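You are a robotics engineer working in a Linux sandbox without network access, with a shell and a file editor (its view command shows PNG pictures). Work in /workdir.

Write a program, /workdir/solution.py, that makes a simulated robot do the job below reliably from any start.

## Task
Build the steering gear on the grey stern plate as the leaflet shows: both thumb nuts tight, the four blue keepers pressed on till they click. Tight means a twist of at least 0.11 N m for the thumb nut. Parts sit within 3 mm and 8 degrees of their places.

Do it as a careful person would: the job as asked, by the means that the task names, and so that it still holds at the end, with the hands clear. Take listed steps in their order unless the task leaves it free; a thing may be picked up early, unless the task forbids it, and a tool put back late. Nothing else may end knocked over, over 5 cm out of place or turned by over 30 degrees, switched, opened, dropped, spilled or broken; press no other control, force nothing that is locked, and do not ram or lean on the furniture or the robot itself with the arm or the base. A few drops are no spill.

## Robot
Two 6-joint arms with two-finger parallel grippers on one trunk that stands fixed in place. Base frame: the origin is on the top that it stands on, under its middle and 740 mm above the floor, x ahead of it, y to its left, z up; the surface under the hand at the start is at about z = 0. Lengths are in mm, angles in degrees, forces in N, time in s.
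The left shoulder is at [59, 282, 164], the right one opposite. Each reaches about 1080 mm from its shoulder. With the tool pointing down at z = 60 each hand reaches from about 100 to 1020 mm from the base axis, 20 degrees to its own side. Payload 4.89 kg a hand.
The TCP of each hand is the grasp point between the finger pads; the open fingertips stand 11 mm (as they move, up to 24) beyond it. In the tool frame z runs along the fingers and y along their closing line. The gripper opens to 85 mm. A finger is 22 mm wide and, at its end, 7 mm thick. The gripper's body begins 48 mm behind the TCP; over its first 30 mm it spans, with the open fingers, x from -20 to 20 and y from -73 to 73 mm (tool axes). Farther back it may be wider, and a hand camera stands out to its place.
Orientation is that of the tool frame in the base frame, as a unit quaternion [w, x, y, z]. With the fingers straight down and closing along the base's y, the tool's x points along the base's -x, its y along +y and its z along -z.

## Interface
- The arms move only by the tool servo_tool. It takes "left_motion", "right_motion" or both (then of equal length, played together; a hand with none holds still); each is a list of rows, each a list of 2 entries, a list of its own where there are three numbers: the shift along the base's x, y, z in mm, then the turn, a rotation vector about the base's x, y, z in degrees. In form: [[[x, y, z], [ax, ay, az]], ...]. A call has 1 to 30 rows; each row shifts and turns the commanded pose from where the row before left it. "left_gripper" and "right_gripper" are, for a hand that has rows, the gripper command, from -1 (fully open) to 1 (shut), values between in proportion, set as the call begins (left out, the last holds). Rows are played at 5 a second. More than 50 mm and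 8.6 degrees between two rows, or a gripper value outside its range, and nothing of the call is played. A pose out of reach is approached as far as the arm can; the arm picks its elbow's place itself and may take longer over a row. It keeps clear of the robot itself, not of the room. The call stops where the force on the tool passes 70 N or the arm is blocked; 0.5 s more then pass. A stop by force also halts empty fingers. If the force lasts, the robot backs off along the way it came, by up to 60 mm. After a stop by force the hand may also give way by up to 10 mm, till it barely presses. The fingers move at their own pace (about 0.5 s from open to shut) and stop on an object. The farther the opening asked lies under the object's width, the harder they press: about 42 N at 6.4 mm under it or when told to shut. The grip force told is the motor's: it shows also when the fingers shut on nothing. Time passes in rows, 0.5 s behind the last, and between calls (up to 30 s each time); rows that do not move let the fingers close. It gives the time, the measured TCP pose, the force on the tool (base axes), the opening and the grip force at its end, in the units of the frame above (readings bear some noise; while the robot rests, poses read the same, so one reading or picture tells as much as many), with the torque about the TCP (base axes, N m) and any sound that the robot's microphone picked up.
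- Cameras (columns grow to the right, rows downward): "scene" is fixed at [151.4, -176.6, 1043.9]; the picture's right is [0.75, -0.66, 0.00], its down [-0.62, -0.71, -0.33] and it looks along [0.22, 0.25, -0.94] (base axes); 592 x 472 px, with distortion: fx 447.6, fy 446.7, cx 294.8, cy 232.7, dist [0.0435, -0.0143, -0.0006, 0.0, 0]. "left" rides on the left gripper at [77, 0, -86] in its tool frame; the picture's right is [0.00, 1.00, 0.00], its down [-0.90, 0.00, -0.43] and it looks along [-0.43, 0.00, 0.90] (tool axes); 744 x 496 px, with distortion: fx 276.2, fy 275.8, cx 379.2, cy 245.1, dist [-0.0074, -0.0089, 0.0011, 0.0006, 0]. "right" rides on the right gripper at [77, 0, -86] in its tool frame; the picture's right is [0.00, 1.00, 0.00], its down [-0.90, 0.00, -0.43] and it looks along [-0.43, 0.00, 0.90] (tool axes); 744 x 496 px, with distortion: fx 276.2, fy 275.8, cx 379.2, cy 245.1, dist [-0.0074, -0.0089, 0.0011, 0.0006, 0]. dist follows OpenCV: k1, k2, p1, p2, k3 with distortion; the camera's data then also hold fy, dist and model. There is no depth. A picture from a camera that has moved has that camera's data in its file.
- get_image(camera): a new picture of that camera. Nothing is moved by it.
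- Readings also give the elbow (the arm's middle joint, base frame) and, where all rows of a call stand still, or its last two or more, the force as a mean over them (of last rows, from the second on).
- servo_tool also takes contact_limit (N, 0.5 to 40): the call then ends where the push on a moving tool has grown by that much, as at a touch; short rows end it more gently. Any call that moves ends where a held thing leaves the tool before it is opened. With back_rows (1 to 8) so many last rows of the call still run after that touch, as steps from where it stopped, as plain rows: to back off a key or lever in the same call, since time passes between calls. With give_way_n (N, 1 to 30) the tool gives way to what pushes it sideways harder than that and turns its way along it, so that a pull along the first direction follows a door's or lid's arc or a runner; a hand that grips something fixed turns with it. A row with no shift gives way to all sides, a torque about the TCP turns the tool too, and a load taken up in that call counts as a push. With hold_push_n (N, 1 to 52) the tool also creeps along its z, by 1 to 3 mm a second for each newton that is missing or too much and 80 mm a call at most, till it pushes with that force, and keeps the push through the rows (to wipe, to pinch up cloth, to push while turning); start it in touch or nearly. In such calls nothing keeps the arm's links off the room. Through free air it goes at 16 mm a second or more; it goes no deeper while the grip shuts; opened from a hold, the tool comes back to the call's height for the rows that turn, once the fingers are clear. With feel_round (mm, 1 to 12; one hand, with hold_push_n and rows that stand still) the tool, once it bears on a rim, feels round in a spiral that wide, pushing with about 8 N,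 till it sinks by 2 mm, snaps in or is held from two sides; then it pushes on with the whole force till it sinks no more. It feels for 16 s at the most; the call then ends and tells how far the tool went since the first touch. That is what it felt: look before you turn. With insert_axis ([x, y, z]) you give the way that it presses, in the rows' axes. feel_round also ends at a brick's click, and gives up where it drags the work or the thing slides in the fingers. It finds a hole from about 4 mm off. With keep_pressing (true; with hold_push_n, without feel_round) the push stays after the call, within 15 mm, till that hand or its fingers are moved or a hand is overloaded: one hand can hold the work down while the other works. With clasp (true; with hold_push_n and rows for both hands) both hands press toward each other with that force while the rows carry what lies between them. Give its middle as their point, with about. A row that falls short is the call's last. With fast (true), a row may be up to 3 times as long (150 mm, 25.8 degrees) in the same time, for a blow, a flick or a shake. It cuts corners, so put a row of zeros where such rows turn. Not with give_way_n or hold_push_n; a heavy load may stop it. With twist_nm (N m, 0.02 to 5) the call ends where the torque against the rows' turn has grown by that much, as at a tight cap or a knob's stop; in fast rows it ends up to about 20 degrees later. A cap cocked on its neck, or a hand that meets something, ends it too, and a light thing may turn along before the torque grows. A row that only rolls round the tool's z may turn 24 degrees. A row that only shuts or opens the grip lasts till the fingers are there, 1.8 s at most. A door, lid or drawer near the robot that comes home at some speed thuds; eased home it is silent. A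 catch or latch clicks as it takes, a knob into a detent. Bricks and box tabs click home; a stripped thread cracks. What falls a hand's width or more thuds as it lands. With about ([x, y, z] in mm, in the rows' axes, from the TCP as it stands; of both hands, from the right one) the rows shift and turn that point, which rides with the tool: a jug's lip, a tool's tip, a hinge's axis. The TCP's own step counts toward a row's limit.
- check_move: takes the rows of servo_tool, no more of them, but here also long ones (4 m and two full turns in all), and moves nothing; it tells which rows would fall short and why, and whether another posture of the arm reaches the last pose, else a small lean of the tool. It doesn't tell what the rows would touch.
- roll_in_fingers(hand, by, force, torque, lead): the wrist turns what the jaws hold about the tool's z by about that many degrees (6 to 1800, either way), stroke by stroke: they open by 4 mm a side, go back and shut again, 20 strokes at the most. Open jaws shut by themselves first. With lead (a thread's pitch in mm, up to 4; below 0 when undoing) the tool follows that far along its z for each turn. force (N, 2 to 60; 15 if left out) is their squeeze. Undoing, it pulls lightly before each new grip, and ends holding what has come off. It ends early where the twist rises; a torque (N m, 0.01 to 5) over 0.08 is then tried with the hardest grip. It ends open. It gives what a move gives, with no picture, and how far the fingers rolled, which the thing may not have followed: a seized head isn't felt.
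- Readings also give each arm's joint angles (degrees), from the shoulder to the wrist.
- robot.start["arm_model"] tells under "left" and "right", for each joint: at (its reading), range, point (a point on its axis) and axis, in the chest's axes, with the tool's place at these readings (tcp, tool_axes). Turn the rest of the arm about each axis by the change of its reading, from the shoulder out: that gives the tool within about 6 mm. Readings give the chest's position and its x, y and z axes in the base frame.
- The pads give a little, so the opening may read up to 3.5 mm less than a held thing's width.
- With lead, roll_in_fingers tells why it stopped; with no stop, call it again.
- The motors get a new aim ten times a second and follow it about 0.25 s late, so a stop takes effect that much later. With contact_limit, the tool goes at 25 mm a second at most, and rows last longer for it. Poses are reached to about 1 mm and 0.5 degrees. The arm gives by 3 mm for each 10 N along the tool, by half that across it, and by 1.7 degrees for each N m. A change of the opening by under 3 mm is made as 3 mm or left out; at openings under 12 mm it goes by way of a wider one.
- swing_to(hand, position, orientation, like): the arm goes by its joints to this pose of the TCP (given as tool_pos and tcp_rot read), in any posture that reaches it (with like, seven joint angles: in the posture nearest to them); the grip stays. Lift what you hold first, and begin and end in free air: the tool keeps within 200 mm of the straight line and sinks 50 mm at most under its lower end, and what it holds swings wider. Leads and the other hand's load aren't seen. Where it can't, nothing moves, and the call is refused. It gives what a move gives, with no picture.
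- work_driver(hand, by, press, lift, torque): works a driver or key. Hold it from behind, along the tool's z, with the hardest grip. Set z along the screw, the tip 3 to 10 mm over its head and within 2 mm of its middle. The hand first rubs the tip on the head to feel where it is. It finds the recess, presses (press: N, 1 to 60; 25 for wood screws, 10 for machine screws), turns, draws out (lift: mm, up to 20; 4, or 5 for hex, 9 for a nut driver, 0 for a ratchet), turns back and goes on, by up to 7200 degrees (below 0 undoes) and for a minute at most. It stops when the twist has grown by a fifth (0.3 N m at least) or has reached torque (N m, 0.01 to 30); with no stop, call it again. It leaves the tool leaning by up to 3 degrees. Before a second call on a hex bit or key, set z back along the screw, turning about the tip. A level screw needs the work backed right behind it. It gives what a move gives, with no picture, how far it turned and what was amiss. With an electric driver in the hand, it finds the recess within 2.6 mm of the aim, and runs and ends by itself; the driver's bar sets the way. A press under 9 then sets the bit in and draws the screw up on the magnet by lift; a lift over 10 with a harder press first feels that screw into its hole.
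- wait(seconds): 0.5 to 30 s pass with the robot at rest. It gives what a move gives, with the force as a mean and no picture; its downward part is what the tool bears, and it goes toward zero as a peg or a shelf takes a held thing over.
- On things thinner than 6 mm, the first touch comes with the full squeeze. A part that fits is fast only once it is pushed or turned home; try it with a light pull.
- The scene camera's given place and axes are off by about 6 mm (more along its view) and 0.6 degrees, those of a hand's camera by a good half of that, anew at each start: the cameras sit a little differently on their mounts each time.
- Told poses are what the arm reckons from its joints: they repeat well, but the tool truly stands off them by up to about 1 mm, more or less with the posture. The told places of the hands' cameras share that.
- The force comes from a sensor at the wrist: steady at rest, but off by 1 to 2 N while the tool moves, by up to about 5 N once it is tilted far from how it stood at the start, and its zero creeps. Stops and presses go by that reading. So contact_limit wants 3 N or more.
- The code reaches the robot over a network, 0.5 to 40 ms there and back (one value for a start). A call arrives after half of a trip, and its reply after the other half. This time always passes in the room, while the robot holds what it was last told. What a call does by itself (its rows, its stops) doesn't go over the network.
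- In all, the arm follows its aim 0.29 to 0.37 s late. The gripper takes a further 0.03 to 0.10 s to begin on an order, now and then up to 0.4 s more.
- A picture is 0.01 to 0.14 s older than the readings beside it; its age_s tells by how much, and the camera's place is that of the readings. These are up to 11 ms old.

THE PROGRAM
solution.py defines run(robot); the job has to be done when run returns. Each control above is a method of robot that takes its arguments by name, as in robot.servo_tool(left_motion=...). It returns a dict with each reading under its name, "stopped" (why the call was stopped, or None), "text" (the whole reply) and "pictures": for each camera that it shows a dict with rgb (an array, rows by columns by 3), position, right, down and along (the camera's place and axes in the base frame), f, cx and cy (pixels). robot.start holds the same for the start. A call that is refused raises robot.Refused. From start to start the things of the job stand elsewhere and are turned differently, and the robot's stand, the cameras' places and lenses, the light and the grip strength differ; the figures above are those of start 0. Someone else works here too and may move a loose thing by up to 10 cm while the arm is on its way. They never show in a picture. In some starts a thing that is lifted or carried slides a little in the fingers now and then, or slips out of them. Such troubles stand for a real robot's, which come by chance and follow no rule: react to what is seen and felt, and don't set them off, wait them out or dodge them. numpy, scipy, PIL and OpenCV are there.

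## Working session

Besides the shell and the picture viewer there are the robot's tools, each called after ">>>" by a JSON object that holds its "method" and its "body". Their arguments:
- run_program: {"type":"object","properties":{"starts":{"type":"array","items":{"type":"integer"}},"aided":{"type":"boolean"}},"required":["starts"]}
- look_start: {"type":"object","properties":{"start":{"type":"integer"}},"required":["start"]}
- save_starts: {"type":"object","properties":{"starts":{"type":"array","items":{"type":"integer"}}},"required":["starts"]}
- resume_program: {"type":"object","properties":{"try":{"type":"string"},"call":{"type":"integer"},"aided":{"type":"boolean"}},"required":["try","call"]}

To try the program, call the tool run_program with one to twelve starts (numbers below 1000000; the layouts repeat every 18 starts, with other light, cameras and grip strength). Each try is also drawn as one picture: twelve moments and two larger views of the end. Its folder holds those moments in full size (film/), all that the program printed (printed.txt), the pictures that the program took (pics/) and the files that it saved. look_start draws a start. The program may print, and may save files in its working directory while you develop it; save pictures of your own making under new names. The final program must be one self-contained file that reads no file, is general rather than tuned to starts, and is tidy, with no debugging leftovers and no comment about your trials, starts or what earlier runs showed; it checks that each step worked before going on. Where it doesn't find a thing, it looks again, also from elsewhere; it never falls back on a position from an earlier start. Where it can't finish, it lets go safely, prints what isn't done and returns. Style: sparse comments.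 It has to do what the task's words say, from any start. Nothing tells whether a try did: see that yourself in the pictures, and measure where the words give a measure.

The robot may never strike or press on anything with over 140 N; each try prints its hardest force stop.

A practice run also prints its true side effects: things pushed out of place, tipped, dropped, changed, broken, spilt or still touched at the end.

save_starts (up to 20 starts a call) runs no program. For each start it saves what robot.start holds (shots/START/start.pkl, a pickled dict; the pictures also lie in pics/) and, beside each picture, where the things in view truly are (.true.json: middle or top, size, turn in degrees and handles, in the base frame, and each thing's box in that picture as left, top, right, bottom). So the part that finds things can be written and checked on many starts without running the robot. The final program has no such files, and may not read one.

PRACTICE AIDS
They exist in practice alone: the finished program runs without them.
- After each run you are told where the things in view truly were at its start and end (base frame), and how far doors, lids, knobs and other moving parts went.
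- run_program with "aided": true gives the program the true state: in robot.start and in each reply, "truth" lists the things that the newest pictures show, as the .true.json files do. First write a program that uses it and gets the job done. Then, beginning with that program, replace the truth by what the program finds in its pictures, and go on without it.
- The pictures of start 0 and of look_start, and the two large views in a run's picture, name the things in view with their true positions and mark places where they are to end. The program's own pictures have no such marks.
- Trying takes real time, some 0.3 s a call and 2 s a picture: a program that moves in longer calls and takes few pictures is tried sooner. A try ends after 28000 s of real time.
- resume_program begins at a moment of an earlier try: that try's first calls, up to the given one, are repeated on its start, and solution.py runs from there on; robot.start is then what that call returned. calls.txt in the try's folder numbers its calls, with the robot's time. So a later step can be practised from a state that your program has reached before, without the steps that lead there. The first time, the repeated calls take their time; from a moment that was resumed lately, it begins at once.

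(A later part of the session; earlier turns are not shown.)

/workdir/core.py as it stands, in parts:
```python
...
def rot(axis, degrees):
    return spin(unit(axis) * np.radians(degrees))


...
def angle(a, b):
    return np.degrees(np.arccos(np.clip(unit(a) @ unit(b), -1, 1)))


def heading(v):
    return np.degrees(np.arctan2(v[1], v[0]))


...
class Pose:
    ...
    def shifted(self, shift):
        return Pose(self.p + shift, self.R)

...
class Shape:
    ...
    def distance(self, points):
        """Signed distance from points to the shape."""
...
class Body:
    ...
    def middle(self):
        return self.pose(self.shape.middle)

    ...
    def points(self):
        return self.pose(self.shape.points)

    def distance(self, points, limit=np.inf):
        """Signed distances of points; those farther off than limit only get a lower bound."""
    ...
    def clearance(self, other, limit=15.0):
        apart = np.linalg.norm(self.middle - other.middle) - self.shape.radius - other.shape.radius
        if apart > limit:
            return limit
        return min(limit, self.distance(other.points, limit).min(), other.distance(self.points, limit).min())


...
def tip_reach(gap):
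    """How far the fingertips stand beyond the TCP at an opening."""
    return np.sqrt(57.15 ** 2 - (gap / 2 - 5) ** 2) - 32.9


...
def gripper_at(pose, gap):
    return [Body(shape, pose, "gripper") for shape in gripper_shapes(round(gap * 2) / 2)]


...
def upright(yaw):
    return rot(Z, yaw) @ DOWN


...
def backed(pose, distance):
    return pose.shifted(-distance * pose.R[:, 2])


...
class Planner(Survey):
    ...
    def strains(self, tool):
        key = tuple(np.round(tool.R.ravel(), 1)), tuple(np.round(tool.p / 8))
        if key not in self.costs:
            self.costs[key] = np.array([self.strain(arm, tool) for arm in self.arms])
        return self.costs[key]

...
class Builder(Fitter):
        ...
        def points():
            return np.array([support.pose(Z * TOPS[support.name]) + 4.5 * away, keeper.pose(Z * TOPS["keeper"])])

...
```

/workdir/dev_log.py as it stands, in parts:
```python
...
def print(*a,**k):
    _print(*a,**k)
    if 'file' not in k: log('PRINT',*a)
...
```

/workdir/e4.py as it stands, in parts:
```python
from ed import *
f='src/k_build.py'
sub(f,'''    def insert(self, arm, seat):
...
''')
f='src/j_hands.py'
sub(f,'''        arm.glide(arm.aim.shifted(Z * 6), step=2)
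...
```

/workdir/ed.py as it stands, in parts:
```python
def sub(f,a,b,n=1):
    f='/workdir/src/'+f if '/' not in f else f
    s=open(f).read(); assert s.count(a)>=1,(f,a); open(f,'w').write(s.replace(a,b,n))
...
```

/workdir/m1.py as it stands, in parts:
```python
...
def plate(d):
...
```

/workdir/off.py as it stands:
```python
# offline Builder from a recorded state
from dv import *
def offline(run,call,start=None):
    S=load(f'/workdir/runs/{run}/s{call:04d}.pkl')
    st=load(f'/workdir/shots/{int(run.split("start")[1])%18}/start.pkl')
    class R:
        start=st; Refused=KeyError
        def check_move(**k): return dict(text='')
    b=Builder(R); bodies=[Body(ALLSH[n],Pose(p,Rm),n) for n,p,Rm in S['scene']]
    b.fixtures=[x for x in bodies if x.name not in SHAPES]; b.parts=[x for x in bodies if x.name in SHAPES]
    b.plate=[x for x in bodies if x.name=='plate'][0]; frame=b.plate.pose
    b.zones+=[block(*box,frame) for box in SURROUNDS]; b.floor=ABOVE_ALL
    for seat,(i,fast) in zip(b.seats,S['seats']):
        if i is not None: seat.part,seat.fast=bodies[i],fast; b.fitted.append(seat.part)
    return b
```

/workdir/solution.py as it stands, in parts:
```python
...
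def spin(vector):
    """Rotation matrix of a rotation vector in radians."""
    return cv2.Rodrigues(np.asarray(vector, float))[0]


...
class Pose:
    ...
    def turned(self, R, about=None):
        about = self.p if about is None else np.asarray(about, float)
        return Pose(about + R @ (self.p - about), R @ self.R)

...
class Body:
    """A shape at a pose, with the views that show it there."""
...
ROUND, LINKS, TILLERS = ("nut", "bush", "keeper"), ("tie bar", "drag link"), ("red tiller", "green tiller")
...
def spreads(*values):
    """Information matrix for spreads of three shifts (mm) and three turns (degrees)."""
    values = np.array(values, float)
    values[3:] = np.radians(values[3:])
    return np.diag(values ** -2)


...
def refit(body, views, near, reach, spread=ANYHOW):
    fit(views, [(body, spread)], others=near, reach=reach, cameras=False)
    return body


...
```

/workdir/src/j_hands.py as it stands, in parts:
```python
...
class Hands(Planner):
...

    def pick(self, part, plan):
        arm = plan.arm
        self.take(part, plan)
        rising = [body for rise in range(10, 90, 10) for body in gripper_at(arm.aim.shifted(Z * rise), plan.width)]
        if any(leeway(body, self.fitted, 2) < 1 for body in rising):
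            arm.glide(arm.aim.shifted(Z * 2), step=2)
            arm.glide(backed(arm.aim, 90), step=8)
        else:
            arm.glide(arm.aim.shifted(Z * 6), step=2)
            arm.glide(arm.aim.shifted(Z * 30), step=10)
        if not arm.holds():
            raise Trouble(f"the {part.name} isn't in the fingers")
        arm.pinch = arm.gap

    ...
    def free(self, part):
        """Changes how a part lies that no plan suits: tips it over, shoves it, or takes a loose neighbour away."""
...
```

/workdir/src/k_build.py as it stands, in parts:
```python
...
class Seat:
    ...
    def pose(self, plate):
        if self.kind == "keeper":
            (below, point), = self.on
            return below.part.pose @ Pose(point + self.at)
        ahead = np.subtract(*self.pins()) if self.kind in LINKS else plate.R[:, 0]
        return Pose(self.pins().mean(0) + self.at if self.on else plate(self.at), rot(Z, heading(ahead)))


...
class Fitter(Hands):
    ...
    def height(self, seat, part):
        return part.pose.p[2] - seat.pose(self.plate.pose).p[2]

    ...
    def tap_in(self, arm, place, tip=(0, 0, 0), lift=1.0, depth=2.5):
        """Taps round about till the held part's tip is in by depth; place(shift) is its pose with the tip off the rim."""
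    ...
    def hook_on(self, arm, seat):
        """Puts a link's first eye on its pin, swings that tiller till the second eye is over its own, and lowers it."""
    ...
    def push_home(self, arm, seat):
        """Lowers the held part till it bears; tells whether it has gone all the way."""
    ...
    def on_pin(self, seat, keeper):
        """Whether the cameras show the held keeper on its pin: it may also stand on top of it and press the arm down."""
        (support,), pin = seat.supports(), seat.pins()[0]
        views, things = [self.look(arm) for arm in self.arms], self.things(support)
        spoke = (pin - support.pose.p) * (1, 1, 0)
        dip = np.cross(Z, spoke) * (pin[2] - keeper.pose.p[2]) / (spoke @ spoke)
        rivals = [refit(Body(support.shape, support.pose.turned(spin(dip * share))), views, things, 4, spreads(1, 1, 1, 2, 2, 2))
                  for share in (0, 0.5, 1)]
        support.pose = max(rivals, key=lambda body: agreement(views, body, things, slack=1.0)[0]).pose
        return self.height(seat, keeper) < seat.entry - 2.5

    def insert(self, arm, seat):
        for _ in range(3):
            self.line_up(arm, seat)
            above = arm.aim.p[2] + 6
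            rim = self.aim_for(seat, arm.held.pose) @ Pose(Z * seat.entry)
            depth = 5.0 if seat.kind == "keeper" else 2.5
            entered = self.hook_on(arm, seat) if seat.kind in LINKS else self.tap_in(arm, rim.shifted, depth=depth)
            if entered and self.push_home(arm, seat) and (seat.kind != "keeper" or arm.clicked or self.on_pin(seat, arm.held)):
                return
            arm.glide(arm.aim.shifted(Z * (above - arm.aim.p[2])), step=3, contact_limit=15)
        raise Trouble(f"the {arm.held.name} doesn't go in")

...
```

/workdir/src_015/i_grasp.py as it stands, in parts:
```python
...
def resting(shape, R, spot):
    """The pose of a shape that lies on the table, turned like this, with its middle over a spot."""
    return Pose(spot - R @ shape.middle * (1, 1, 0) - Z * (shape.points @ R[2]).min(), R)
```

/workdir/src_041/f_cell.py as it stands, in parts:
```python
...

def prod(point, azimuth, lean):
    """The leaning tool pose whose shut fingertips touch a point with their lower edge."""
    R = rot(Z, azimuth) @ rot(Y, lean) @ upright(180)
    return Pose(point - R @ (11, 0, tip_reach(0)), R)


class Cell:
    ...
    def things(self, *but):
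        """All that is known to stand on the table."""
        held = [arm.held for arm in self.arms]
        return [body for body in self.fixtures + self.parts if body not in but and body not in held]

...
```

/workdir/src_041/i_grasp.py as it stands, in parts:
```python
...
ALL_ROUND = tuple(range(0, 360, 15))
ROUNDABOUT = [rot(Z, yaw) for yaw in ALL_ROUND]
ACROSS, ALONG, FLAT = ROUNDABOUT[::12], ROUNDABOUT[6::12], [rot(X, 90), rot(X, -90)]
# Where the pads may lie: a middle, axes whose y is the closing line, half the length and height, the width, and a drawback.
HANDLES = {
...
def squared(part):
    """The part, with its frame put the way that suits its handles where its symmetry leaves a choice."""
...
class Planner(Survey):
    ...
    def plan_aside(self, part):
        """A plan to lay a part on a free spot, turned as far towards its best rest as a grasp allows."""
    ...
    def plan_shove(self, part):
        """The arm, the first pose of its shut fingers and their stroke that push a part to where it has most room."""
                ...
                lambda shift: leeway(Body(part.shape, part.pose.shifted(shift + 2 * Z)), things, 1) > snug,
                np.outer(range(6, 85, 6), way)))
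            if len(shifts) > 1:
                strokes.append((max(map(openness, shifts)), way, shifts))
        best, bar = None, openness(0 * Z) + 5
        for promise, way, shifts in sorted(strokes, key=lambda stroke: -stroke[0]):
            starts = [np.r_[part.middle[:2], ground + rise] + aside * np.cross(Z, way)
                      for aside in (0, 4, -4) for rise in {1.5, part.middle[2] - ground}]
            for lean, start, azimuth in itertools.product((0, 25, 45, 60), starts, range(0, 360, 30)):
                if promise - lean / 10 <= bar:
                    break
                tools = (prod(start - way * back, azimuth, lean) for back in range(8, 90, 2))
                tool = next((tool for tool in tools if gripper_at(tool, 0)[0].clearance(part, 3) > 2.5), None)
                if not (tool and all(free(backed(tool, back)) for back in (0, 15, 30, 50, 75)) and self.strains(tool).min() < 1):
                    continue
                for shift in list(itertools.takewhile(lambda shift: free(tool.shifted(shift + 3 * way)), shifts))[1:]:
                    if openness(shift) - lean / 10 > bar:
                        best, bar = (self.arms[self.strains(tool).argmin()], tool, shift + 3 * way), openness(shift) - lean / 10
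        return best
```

>>> {"method": "run_program", "body": {"starts": [91,86,96,85]}}

```text
start 91: the program ran to its end; ended at 1605 s after 1234 calls; force stops 0; side effects: none; picture: runs/042_start91/film.png
truly, at the start (base frame, mm): steering servo middle [166.0, -190.0, 32.0], turned 36.0 degrees; rudder bush middle [150.0, -52.0, 14.0], turned 163.0 degrees; rudder bush middle [202.0, -123.0, 14.0], turned 2.0 degrees; red tiller middle [220.0, 98.0, 10.0], turned -12.0 degrees; green tiller middle [370.0, -303.0, 7.0], turned -149.0 degrees; servo horn middle [462.0, -69.0, 10.0], turned 27.0 degrees; tie bar middle [506.0, 49.0, 14.0], turned -92.0 degrees; drag link middle [455.0, 70.0, 15.0], turned -90.0 degrees; thumb nut middle [401.0, 197.0, 11.0], turned 0.0 degrees; thumb nut middle [530.0, -102.0, 11.0], turned 98.0 degrees; link keeper middle [516.0, 229.0, 7.0], turned -139.0 degrees; link keeper middle [170.0, 265.0, 7.0], turned 57.0 degrees; link keeper middle [421.0, -13.0, 7.0], turned 129.0 degrees; link keeper middle [456.0, -8.0, 7.0], turned -80.0 degrees; leaflet middle [667.0, 57.0, 133.0], turned -89.0 degrees
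truly, at the end (base frame, mm): steering servo middle [270.0, 110.0, 45.0], turned -90.0 degrees; rudder bush middle [370.0, 20.0, 50.0], turned -157.0 degrees; rudder bush middle [370.0, 120.0, 50.0], turned -17.0 degrees; red tiller middle [350.0, 120.0, 57.0], turned -90.0 degrees; green tiller middle [335.0, 20.0, 56.0], turned -90.0 degrees; servo horn middle [285.0, 95.0, 73.0], turned -90.0 degrees; tie bar middle [328.0, 71.0, 70.0], turned -90.0 degrees; drag link middle [299.0, 58.0, 69.0], turned -92.0 degrees; thumb nut middle [270.0, 69.0, 63.0], turned -109.0 degrees; thumb nut middle [270.0, 151.0, 63.0], turned 132.0 degrees; link keeper middle [329.0, 120.0, 82.0], turned -166.0 degrees; link keeper middle [301.0, 95.0, 81.0], turned 60.0 degrees; link keeper middle [297.0, 20.0, 78.0], turned 171.0 degrees; link keeper middle [328.0, 20.0, 80.0], turned -37.0 degrees; leaflet middle [667.0, 57.0, 133.0], turned -89.0 degrees; wheelhouse roof middle [280.0, 390.0, 12.0], turned -90.0 degrees
Trouble while trying to fit the red tiller: the other hand finds no place to watch from
Trouble while trying to fit the green tiller: the green tiller isn't where it was
Not done: a keeper isn't fast; a keeper isn't fast; a keeper isn't fast; a keeper isn't fast; the linkage isn't centred
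calls 1234 time 1604.7 cpu 201

start 86: the program ran to its end; ended at 1671 s after 1271 calls; force stops 0; side effects: none; picture: runs/042_start86/film.png
truly, at the start (base frame, mm): steering servo middle [186.0, -263.0, 32.0], turned -175.0 degrees; rudder bush middle [508.0, 186.0, 14.0], turned -6.0 degrees; rudder bush middle [219.0, -6.0, 14.0], turned -81.0 degrees; red tiller middle [452.0, 248.0, 7.0], turned -177.0 degrees; green tiller middle [422.0, -59.0, 9.0], turned -90.0 degrees; servo horn middle [177.0, -145.0, 10.0], turned 72.0 degrees; tie bar middle [495.0, 77.0, 14.0], turned -90.0 degrees; drag link middle [459.0, 64.0, 14.0], turned -89.0 degrees; thumb nut middle [209.0, 227.0, 11.0], turned -167.0 degrees; thumb nut middle [540.0, -245.0, 11.0], turned 69.0 degrees; link keeper middle [133.0, 104.0, 7.0], turned 127.0 degrees; link keeper middle [398.0, 177.0, 7.0], turned 42.0 degrees; link keeper middle [503.0, -56.0, 7.0], turned -81.0 degrees; link keeper middle [355.0, -212.0, 7.0], turned -162.0 degrees; leaflet middle [658.0, 19.0, 133.0], turned -88.0 degrees; fore deck middle [535.0, 441.0, 9.0], turned -90.0 degrees
truly, at the end (base frame, mm): steering servo middle [270.0, 110.0, 45.0], turned -90.0 degrees; rudder bush middle [370.0, 120.0, 50.0], turned -36.0 degrees; rudder bush middle [370.0, 20.0, 51.0], turned -102.0 degrees; red tiller middle [350.0, 120.0, 57.0], turned -90.0 degrees; green tiller middle [335.0, 20.0, 55.0], turned -89.0 degrees; servo horn middle [285.0, 96.0, 73.0], turned -90.0 degrees; tie bar middle [328.0, 69.0, 70.0], turned -91.0 degrees; drag link middle [299.0, 57.0, 69.0], turned -92.0 degrees; thumb nut middle [270.0, 151.0, 63.0], turned -154.0 degrees; thumb nut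 middle [270.0, 69.0, 63.0], turned 105.0 degrees; link keeper middle [301.0, 96.0, 81.0], turned 146.0 degrees; link keeper middle [329.0, 120.0, 81.0], turned -25.0 degrees; link keeper middle [327.0, 19.0, 80.0], turned -48.0 degrees; link keeper middle [297.0, 19.0, 77.0], turned -111.0 degrees; wheelhouse roof middle [280.0, 390.0, 12.0], turned -90.0 degrees; leaflet middle [658.0, 19.0, 133.0], turned -88.0 degrees
Trouble while trying to fit the bush: the bush isn't where it was
Trouble while trying to fit the red tiller: the right arm was stopped: it fell short
Not done: a keeper isn't fast; a keeper isn't fast; a keeper isn't fast; a keeper isn't fast; the linkage isn't centred
calls 1271 time 1670.8 cpu 190

start 96: the program ran to its end; ended at 1358 s after 1084 calls; force stops 0; side effects: none; picture: runs/042_start96/film.png
truly, at the start (base frame, mm): steering servo middle [478.0, -199.0, 32.0], turned 71.0 degrees; rudder bush middle [118.0, 39.0, 14.0], turned 159.0 degrees; rudder bush middle [476.0, -15.0, 14.0], turned 27.0 degrees; red tiller middle [475.0, 201.0, 7.0], turned -5.0 degrees; green tiller middle [299.0, 198.0, 10.0], turned 138.0 degrees; servo horn middle [508.0, -94.0, 10.0], turned -39.0 degrees; tie bar middle [501.0, 75.0, 14.0], turned -93.0 degrees; drag link middle [460.0, 67.0, 15.0], turned -92.0 degrees; thumb nut middle [297.0, 252.0, 15.0], turned -179.0 degrees; thumb nut middle [121.0, -117.0, 11.0], turned 102.0 degrees; link keeper middle [536.0, -12.0, 7.0], turned 62.0 degrees; link keeper middle [579.0, 178.0, 7.0], turned 107.0 degrees; link keeper middle [216.0, -207.0, 7.0], turned 71.0 degrees; link keeper middle [231.0, 84.0, 7.0], turned 25.0 degrees; leaflet middle [661.0, -78.0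, 133.0], turned -91.0 degrees; fore deck middle [535.0, 441.0, 9.0], turned -90.0 degrees
truly, at the end (base frame, mm): steering servo middle [270.0, 110.0, 45.0], turned -90.0 degrees; rudder bush middle [369.0, 20.0, 51.0], turned 135.0 degrees; rudder bush middle [370.0, 120.0, 50.0], turned -21.0 degrees; red tiller middle [350.0, 120.0, 57.0], turned -89.0 degrees; green tiller middle [334.0, 20.0, 54.0], turned -90.0 degrees; servo horn middle [285.0, 96.0, 73.0], turned -90.0 degrees; tie bar middle [328.0, 69.0, 69.0], turned -92.0 degrees; drag link middle [299.0, 58.0, 68.0], turned -93.0 degrees; thumb nut middle [270.0, 69.0, 63.0], turned 170.0 degrees; thumb nut middle [270.0, 151.0, 63.0], turned 44.0 degrees; link keeper middle [329.0, 120.0, 82.0], turned 30.0 degrees; link keeper middle [325.0, 20.0, 78.0], turned 88.0 degrees; link keeper middle [295.0, 20.0, 74.0], turned 12.0 degrees; link keeper middle [301.0, 95.0, 81.0], turned 25.0 degrees; leaflet middle [661.0, -78.0, 133.0], turned -91.0 degrees; wheelhouse roof middle [280.0, 390.0, 12.0], turned -90.0 degrees
Trouble while trying to fit the nut: the nut isn't where it was
Not done: a keeper isn't fast; a keeper isn't fast; a keeper isn't fast; a keeper isn't fast; the linkage isn't centred
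calls 1084 time 1357.5 cpu 158

start 85: the program ran to its end; ended at 1715 s after 1294 calls; force stops 0; side effects: none; picture: runs/042_start85/film.png
truly, at the start (base frame, mm): steering servo middle [210.0, -315.0, 32.0], turned -102.0 degrees; rudder bush middle [227.0, 2.0, 14.0], turned 28.0 degrees; rudder bush middle [128.0, -213.0, 14.0], turned -55.0 degrees; red tiller middle [312.0, 215.0, 11.0], turned -179.0 degrees; green tiller middle [280.0, -160.0, 7.0], turned 3.0 degrees; servo horn middle [420.0, -20.0, 10.0], turned 132.0 degrees; tie bar middle [495.0, 72.0, 14.0], turned -83.0 degrees; drag link middle [455.0, 70.0, 15.0], turned -90.0 degrees; thumb nut middle [213.0, 162.0, 11.0], turned 47.0 degrees; thumb nut middle [497.0, -31.0, 11.0], turned 28.0 degrees; link keeper middle [423.0, 155.0, 7.0], turned 11.0 degrees; link keeper middle [372.0, 334.0, 7.0], turned 14.0 degrees; link keeper middle [469.0, -177.0, 7.0], turned 156.0 degrees; link keeper middle [475.0, -141.0, 7.0], turned 68.0 degrees; leaflet middle [664.0, 27.0, 133.0], turned -92.0 degrees; fore deck middle [535.0, 441.0, 9.0], turned -90.0 degrees
truly, at the end (base frame, mm): steering servo middle [270.0, 111.0, 45.0], turned -90.0 degrees; rudder bush middle [370.0, 120.0, 50.0], turned -6.0 degrees; rudder bush middle [369.0, 20.0, 51.0], turned -45.0 degrees; red tiller middle [350.0, 120.0, 57.0], turned -89.0 degrees; green tiller middle [334.0, 20.0, 54.0], turned -90.0 degrees; servo horn middle [285.0, 96.0, 73.0], turned -90.0 degrees; tie bar middle [328.0, 70.0, 69.0], turned -91.0 degrees; drag link middle [299.0, 58.0, 68.0], turned -93.0 degrees; thumb nut middle [270.0, 151.0, 63.0], turned -26.0 degrees; thumb nut middle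 [270.0, 69.0, 63.0], turned 53.0 degrees; link keeper middle [329.0, 120.0, 81.0], turned -14.0 degrees; link keeper middle [301.0, 96.0, 81.0], turned -7.0 degrees; link keeper middle [295.0, 20.0, 74.0], turned -115.0 degrees; link keeper middle [325.0, 20.0, 78.0], turned 124.0 degrees; leaflet middle [664.0, 27.0, 133.0], turned -92.0 degrees; wheelhouse roof middle [280.0, 390.0, 12.0], turned -90.0 degrees
Trouble while trying to fit the nut: the nut isn't where it was
Trouble while trying to fit the bush: the left arm didn't arrive: stopped in row 18 (left hand): the held thing left the tool; the commanded pose is now the measured one
Not done: a keeper isn't fast; a keeper isn't fast; a keeper isn't fast; a keeper isn't fast; the linkage isn't centred
calls 1294 time 1714.7 cpu 192
```

```bash
cd /workdir; for s in 91 86 96 85; do echo == $s; grep -h "^EXP\|^ONPIN" runs/042_start$s/log.txt | cut -c1-120 | sed 's/ tiller//' ; done
```

```text
== 91
EXP off [ 2.77 -0.43  0.  ] tap 2.9 True F 1.9 push 2.9 False
ONPIN o69 aside red -40 felt 6.1 seen 7.5 tilt 4.3 False
ONPIN o72 real red -40 felt -0.1 seen 1.0 tilt 3.8 True
EXP off [-2.79 -0.19  0.  ] tap 0.5 True F 1.4 push 0.5 False
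ONPIN o78 aside green -40 felt 8.5 seen 9.5 tilt 4.5 False
ONPIN o83 real green -40 felt 1.5 seen 2.7 tilt 4.6 True
EXP off [ 2.58 -1.08  0.  ] tap 2.7 True F 2.5 push 2.7 False
ONPIN o90 aside green -70 felt 6.3 seen 9.6 tilt 6.4 False
EXP off [ 2.72 -0.66  0.  ] tap 2.2 True F 2.6 push 2.2 False
ONPIN o93 aside green -70 felt 6.8 seen 9.8 tilt 6.3 False
EXP off [2.68 0.81 0.  ] tap 3.6 True F 3.2 push 3.6 False
ONPIN o97 aside green -70 felt 5.4 seen 9.1 tilt 6.4 False
ONPIN o101 real green -70 felt 0.3 seen 1.5 tilt 4.8 True
EXP off [-2.25 -1.66  0.  ] tap 3.5 True F 2.0 push 3.5 False
ONPIN o107 aside horn 30 felt 5.5 seen 6.9 tilt 6.8 False
ONPIN o110 real horn 30 felt 0.6 seen 0.5 tilt 5.7 True
== 86
EXP off [-1.02  2.61  0.  ] tap 1.1 True F 1.1 push 1.1 False
ONPIN o74 aside red -40 felt 7.9 seen 8.9 tilt 3.0 False
ONPIN o78 real red -40 felt 0.0 seen 3.3 tilt 5.9 True
EXP off [ 1.89 -2.07  0.  ] tap 1.2 True F 2.5 push 1.2 False
ONPIN o84 aside green -40 felt 7.8 seen 8.4 tilt 3.9 False
ONPIN o87 real green -40 felt 1.4 seen 1.7 tilt 3.8 True
EXP off [2.8  0.11 0.  ] tap 1.3 True F 2.7 push 1.3 False
ONPIN o93 aside green -70 felt 7.7 seen 9.6 tilt 5.0 False
EXP off [-1.51  2.36  0.  ] tap 1.9 True F 2.4 push 1.9 False
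ONPIN o96 aside green -70 felt 7.1 seen 8.2 tilt 5.1 False
EXP off [ 1.57 -2.32  0.  ] tap 2.1 True F 2.8 push 2.1 False
ONPIN o99 aside green -70 felt 6.9 seen 8.4 tilt 4.7 False
ONPIN o104 real green -70 felt 0.7 seen 1.5 tilt 5.1 True
EXP off [-2.8   0.01  0.  ] tap 3.2 True F 2.2 push 3.2 False
ONPIN o110 aside horn 30 felt 5.8 seen 6.9 tilt 6.3 False
ONPIN o113 real horn 30 felt 0.8 seen 2.1 tilt 6.2 True
== 96
EXP off [ 0.28 -2.79  0.  ] tap 2.8 True F 1.3 push 2.8 False
ONPIN o60 aside red -40 felt 6.2 seen 6.8 tilt 2.9 False
ONPIN o63 real red -40 felt -0.1 seen 0.1 tilt 1.8 True
EXP off [-1.61 -2.29  0.  ] tap 1.4 True F 2.2 push 1.4 False
ONPIN o70 aside green -40 felt 7.6 seen 7.8 tilt 5.8 False
ONPIN o73 real green -40 felt 1.1 seen 1.2 tilt 6.1 True
EXP off [ 0.56 -2.74  0.  ] tap 4.6 False F 4.9 push 4.6 False
ONPIN o81 aside green -70 felt 4.4 seen 7.9 tilt 9.9 False
EXP off [-1.28 -2.49  0.  ] tap 6.2 False F 0.7 push 10.0 True
ONPIN o84 aside green -70 felt -1.0 seen 0.6 tilt 8.2 True
EXP off [ 2.7  -0.74  0.  ] tap 2.7 True F 2.7 push 2.7 False
ONPIN o87 aside green -70 felt 6.3 seen 8.4 tilt 8.6 False
ONPIN o90 real green -70 felt -0.5 seen 0.8 tilt 8.1 True
EXP off [-1.77  2.17  0.  ] tap 3.5 True F 2.0 push 3.5 False
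ONPIN o96 aside horn 30 felt 5.5 seen 8.1 tilt 8.6 False
ONPIN o99 real horn 30 felt 0.4 seen 1.9 tilt 7.4 True
== 85
EXP off [ 0.87 -2.66  0.  ] tap 4.2 True F 1.5 push 4.2 False
ONPIN o72 aside red -40 felt 4.8 seen 8.5 tilt 5.4 False
ONPIN o77 real red -40 felt 0.2 seen 1.5 tilt 4.0 True
EXP off [-1.95 -2.01  0.  ] tap 1.3 True F 1.4 push 1.3 False
ONPIN o87 aside green -40 felt 7.7 seen 9.5 tilt 6.2 False
ONPIN o90 real green -40 felt 1.5 seen 2.2 tilt 6.6 True
EXP off [-2.8  -0.09  0.  ] tap 6.4 False F 1.7 push 10.8 True
ONPIN o98 aside green -70 felt -1.8 seen 2.4 tilt 9.2 True
EXP off [-2.15 -1.8   0.  ] tap 6.4 False F 1.4 push 9.3 True
ONPIN o101 aside green -70 felt -0.3 seen 2.5 tilt 10.5 True
EXP off [1.85 2.1  0.  ] tap 3.8 True F 4.6 push 3.8 False
ONPIN o104 aside green -70 felt 5.2 seen 7.5 tilt 9.7 False
ONPIN o107 real green -70 felt 1.1 seen 2.0 tilt 9.5 True
EXP off [2.68 0.8  0.  ] tap 6.9 False F 0.8 push 9.7 True
ONPIN o113 aside horn 30 felt -0.7 seen -0.3 tilt 5.3 True
ONPIN o116 real horn 30 felt 0.6 seen 0.7 tilt 4.7 True
```

```bash
cd /workdir && export OMP_NUM_THREADS=1 && cat > e5.py <<'EOF'
from ed import *
sub('src/k_build.py','return self.height(seat, keeper) < seat.entry - 2.5','return self.height(seat, keeper) < seat.entry - 3.3')
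sub('src/f_cell.py','''def prod(point, azimuth, lean):
    """The leaning tool pose whose shut fingertips touch a point with their lower edge."""
    R = rot(Z, azimuth) @ rot(Y, lean) @ upright(180)
    return Pose(point - R @ (11, 0, tip_reach(0)), R)''','''def prod(point, azimuth, lean, camera_up=False):
    """The leaning tool pose whose shut fingertips touch a point with their lower edge."""
    R = rot(Z, azimuth) @ rot(Y, lean) @ upright(0 if camera_up else 180)
    return Pose(point - R @ (-11 if camera_up else 11, 0, tip_reach(0)), R)''')
sub('src/i_grasp.py','''            for lean, start, azimuth in itertools.product((0, 25, 45, 60), starts, range(0, 360, 30)):''',
'''            for (lean, camera_up), start, azimuth in itertools.product(SHOVE_LEANS, starts, range(0, 360, 30)):''')
sub('src/i_grasp.py','prod(start - way * back, azimuth, lean) for','prod(start - way * back, azimuth, lean, camera_up) for')
sub('src/i_grasp.py','''ROUNDABOUT = [rot(Z, yaw) for yaw in ALL_ROUND]
''','''ROUNDABOUT = [rot(Z, yaw) for yaw in ALL_ROUND]
SHOVE_LEANS = ((0, False), (25, False), (45, False), (45, True), (60, True))
''')
EOF
python3 e5.py && python3 build.py dev_log.py && cat > t_sh2.py <<'EOF'
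from off import *
import time,sys
b=offline('040_start86',1083); P=b.plate.pose
k=[x for x in b.things(*b.fitted) if x.name=='keeper'][0]
seat=b.seats[-1]; goal=seat.pose(P)
pts=[(-14,-30),(-55,-20),(-40,10),(-20,35)] if sys.argv[1]=='0' else [(-35,-35),(-60,20),(-75,-30),(-55,55)]
for at in pts:
    R=rot(Z,67)@rot(X,90)
    k.pose=Pose(resting(k.shape,R,P((*at,0))*(1,1,0)).p+Z*12,R); squared(k)
    t=time.time(); b.costs={}
    on=lambda body:b.plan(body,goal,seat.yaws,seat.steepest,b.things(k))
    plan=on(k) or b.plan_aside(k)
    if plan: print(at,'grasp lean',round(angle((k.pose@plan.tool).R[:,2],-Z)),round(time.time()-t),flush=True); continue
    s=b.plan_shove(k)
    print(at,'shove',s and (s[0].side,round(angle(s[1].R[:,2],-Z)),round(heading(s[1].R[:,2])),s[2].round()),round(time.time()-t),flush=True)
EOF
(timeout 280 python3 t_sh2.py 0 > v/s0.txt 2>&1 &) ; timeout 280 python3 t_sh2.py 1 > v/s1.txt 2>&1; sleep 20; cat v/s0.txt v/s1.txt | cut -c1-200
```

```text
(-14, -30) shove None 40
(-55, -20) shove None 52
(-40, 10) shove None 63
(-20, 35) shove None 35
(-35, -35) shove ('left', 60, 90, array([13.,  7.,  0.])) 59
(-60, 20) shove None 41
(-75, -30) shove ('left', 60, 60, array([ 75., -44.,   0.])) 54
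(-55, 55) shove ('left', 60, -120, array([-21.,   0.,   0.])) 44
```

```bash
cd /workdir && export OMP_NUM_THREADS=1 && cat > t_sh3.py <<'EOF'
from off import *
import sys
b=offline('040_start86',1083); P=b.plate.pose
k=[x for x in b.things(*b.fitted) if x.name=='keeper'][0]
R=rot(Z,67)@rot(X,90); at=tuple(map(float,sys.argv[1:3]))
k.pose=Pose(resting(k.shape,R,P((*at,0))*(1,1,0)).p+Z*12,R); squared(k)
things=b.things(k)
def worst(body,lim):
    c=[(body.clearance(t,lim),t.name) for t in things if t.distance(body.middle[None],0)[0]<body.shape.radius+lim]+[(lim,''),(body.points[:,2].min()+1,'mat')]
    return min(c)
def prod2(point,az,lean,roll):
    R=rot(Z,az)@rot(Y,lean)@upright(roll); c,s=np.cos(np.radians(roll)),np.sin(np.radians(roll))
    pts=np.array([(x,y,tip_reach(0)) for x in (-11,11) for y in (-7.5,7.5)])@R.T
    return Pose(point-R@(0,0,tip_reach(0))+Z*((R@(0,0,tip_reach(0)))[2]-pts[:,2].min()),R)
for yaw in map(int,sys.argv[3:]):
  way=rot(Z,yaw)@X
  for lean,roll in ((45,0),(60,0),(70,0),(45,90),(60,90),(30,0),(30,90)):
    out=[]
    for az in range(0,360,30):
        start=np.r_[k.middle[:2],14.5]
        tool=next((t for t in (prod2(start-way*back,az,lean,roll) for back in range(8,90,2)) if gripper_at(t,0)[0].clearance(k,3)>2.5),None)
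        def room(t):
            f,*h=gripper_at(t,0); a=worst(f,2); c=min(worst(x,4) for x in h); return a if a[0]<=0.8 else c if c[0]<=2.5 else None
        bad=next((r for r in (room(backed(tool,bk)) for bk in (0,15,30,50,75)) if r),None)
        if not bad:
            n=next((d for d in range(6,85,6) if room(tool.shifted(way*(d+3)))),90)
            out.append(f'{az}:free{n}/{b.strains(tool).min():.1f}')
    print(yaw,lean,roll,*out,flush=True)
EOF
(timeout 200 python3 t_sh3.py -14 -30 30 60 90 > v/s0.txt 2>&1 &) ; timeout 200 python3 t_sh3.py -40 10 0 30 330 > v/s1.txt 2>&1; sleep 3; cat v/s0.txt v/s1.txt | cut -c1-200
```

```text
30 45 0
30 60 0 270:free6/0.1
30 70 0 270:free6/0.1
30 45 90
30 60 90
30 30 0
30 30 90
60 45 0
60 60 0
60 70 0
60 45 90
60 60 90
60 30 0
60 30 90
90 45 0
90 60 0
90 70 0
90 45 90
90 60 90
90 30 0
90 30 90
0 45 0
0 60 0
0 70 0
0 45 90
0 60 90
0 30 0
0 30 90
30 45 0
30 60 0
30 70 0
30 45 90
30 60 90
30 30 0
30 30 90
330 45 0
330 60 0
330 70 0
330 45 90
330 60 90
330 30 0
330 30 90
```

```bash
cd /workdir && export OMP_NUM_THREADS=1 && cat > e6.py <<'EOF'
from ed import *
sub('src/i_grasp.py','''                if not (tool and all(free(backed(tool, back)) for back in (0, 15, 30, 50, 75)) and self.strains(tool).min() < 1):
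''','''                way_in = (backed(tool, back).shifted(Z * rise) for back, rise in SHOVE_WAY)
                if not (tool and all(map(free, way_in)) and self.strains(tool).min() < 1):
''')
sub('src/i_grasp.py','''(45, True), (60, True))
''','''(45, True), (60, True))
SHOVE_WAY = ((0, 0), (15, 0), (30, 0), (50, 0), (75, 0), (75, 20), (75, 40))
''')
sub('src/k_build.py','''        rivals = [refit(Body(support.shape, support.pose.turned(spin(dip * share))), views, things, 4, spreads(1, 1, 1, 2, 2, 2))
                  for share in (0, 0.5, 1)]
''','''        poses = [support.pose.turned(spin(dip * share)) for share in (0, 0.5, 1)]
        rivals = [refit(Body(support.shape, pose), views, things, 4, spreads(1, 1, 1, 2, 2, 2)) for pose in poses]
''')
sub('src/k_build.py','''            depth = 5.0 if seat.kind == "keeper" else 2.5
            entered = self.hook_on(arm, seat) if seat.kind in LINKS else self.tap_in(arm, rim.shifted, depth=depth)
            if entered and self.push_home(arm, seat) and (seat.kind != "keeper" or arm.clicked or self.on_pin(seat, arm.held)):
''','''            keeper = seat.kind == "keeper"
            depth = 5.0 if keeper else 2.5
            entered = self.hook_on(arm, seat) if seat.kind in LINKS else self.tap_in(arm, rim.shifted, depth=depth)
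            if entered and self.push_home(arm, seat) and (not keeper or arm.clicked or self.on_pin(seat, arm.held)):
''')
sub('src/j_hands.py','''    def pick(self, part, plan):
''','''    def pick(self, part, plan):
        """Takes a part and lifts it; from under the linkage it is drawn out along the fingers."""
''')
EOF
python3 e6.py && python3 build.py dev_log.py && timeout 200 python3 t_sh2.py 1 2>&1 | tail -4 | cut -c1-150; python3 build.py && python3 -c "import solution" && cp solution.py final_043.py && diff final_041.py solution.py; md5sum solution.py; grep -n "open(\|pickle\|truth" solution.py
```

```text
(-35, -35) shove ('left', 60, 90, array([13.,  7.,  0.])) 45
(-60, 20) shove None 27
(-75, -30) shove ('left', 60, 60, array([ 75., -44.,   0.])) 37
(-55, 55) shove ('left', 60, -120, array([-21.,   0.,   0.])) 37
824c824
< def prod(point, azimuth, lean):
---
> def prod(point, azimuth, lean, camera_up=False):
826,827c826,827
<     R = rot(Z, azimuth) @ rot(Y, lean) @ upright(180)
<     return Pose(point - R @ (11, 0, tip_reach(0)), R)
---
>     R = rot(Z, azimuth) @ rot(Y, lean) @ upright(0 if camera_up else 180)
>     return Pose(point - R @ (-11 if camera_up else 11, 0, tip_reach(0)), R)
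1459a1460,1461
> SHOVE_LEANS = ((0, False), (25, False), (45, False), (45, True), (60, True))
> SHOVE_WAY = ((0, 0), (15, 0), (30, 0), (50, 0), (75, 0), (75, 20), (75, 40))
1698c1700
<             for lean, start, azimuth in itertools.product((0, 25, 45, 60), starts, range(0, 360, 30)):
---
>             for (lean, camera_up), start, azimuth in itertools.product(SHOVE_LEANS, starts, range(0, 360, 30)):
1701c1703
<                 tools = (prod(start - way * back, azimuth, lean) for back in range(8, 90, 2))
---
>                 tools = (prod(start - way * back, azimuth, lean, camera_up) for back in range(8, 90, 2))
1703c1705,1706
<                 if not (tool and all(free(backed(tool, back)) for back in (0, 15, 30, 50, 75)) and self.strains(tool).min() < 1):
---
>                 way_in = (backed(tool, back).shifted(Z * rise) for back, rise in SHOVE_WAY)
>                 if not (tool and all(map(free, way_in)) and self.strains(tool).min() < 1):
1760a1764
>         """Takes a part and lifts it; from under the linkage it is drawn out along the fingers."""
1763,1764c1767,1773
<         arm.glide(arm.aim.shifted(Z * 6), step=2)
<         arm.glide(arm.aim.shifted(Z * 30), step=10)
---
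>         rising = [body for rise in range(10, 90, 10) for body in gripper_at(arm.aim.shifted(Z * rise), plan.width)]
>         if any(leeway(body, self.fitted, 2) < 1 for body in rising):
>             arm.glide(arm.aim.shifted(Z * 2), step=2)
>             arm.glide(backed(arm.aim, 90), step=8)
>         else:
>             arm.glide(arm.aim.shifted(Z * 6), step=2)
>             arm.glide(arm.aim.shifted(Z * 30), step=10)
2112a2122,2132
>     def on_pin(self, seat, keeper):
>         """Whether the cameras show the held keeper on its pin: it may also stand on top of it and press the arm down."""
>         (support,), pin = seat.supports(), seat.pins()[0]
>         views, things = [self.look(arm) for arm in self.arms], self.things(support)
>         spoke = (pin - support.pose.p) * (1, 1, 0)
>         dip = np.cross(Z, spoke) * (pin[2] - keeper.pose.p[2]) / (spoke @ spoke)
>         poses = [support.pose.turned(spin(dip * share)) for share in (0, 0.5, 1)]
>         rivals = [refit(Body(support.shape, pose), views, things, 4, spreads(1, 1, 1, 2, 2, 2)) for pose in poses]
>         support.pose = max(rivals, key=lambda body: agreement(views, body, things, slack=1.0)[0]).pose
>         return self.height(seat, keeper) < seat.entry - 3.3
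> 
2118c2138,2139
<             depth = 5.0 if seat.kind == "keeper" else 2.5
---
>             keeper = seat.kind == "keeper"
>             depth = 5.0 if keeper else 2.5
2120c2141
<             if entered and self.push_home(arm, seat):
---
>             if entered and self.push_home(arm, seat) and (not keeper or arm.clicked or self.on_pin(seat, arm.held)):
aa67d1e6730d2368b20eb45af2d535c7  solution.py
```

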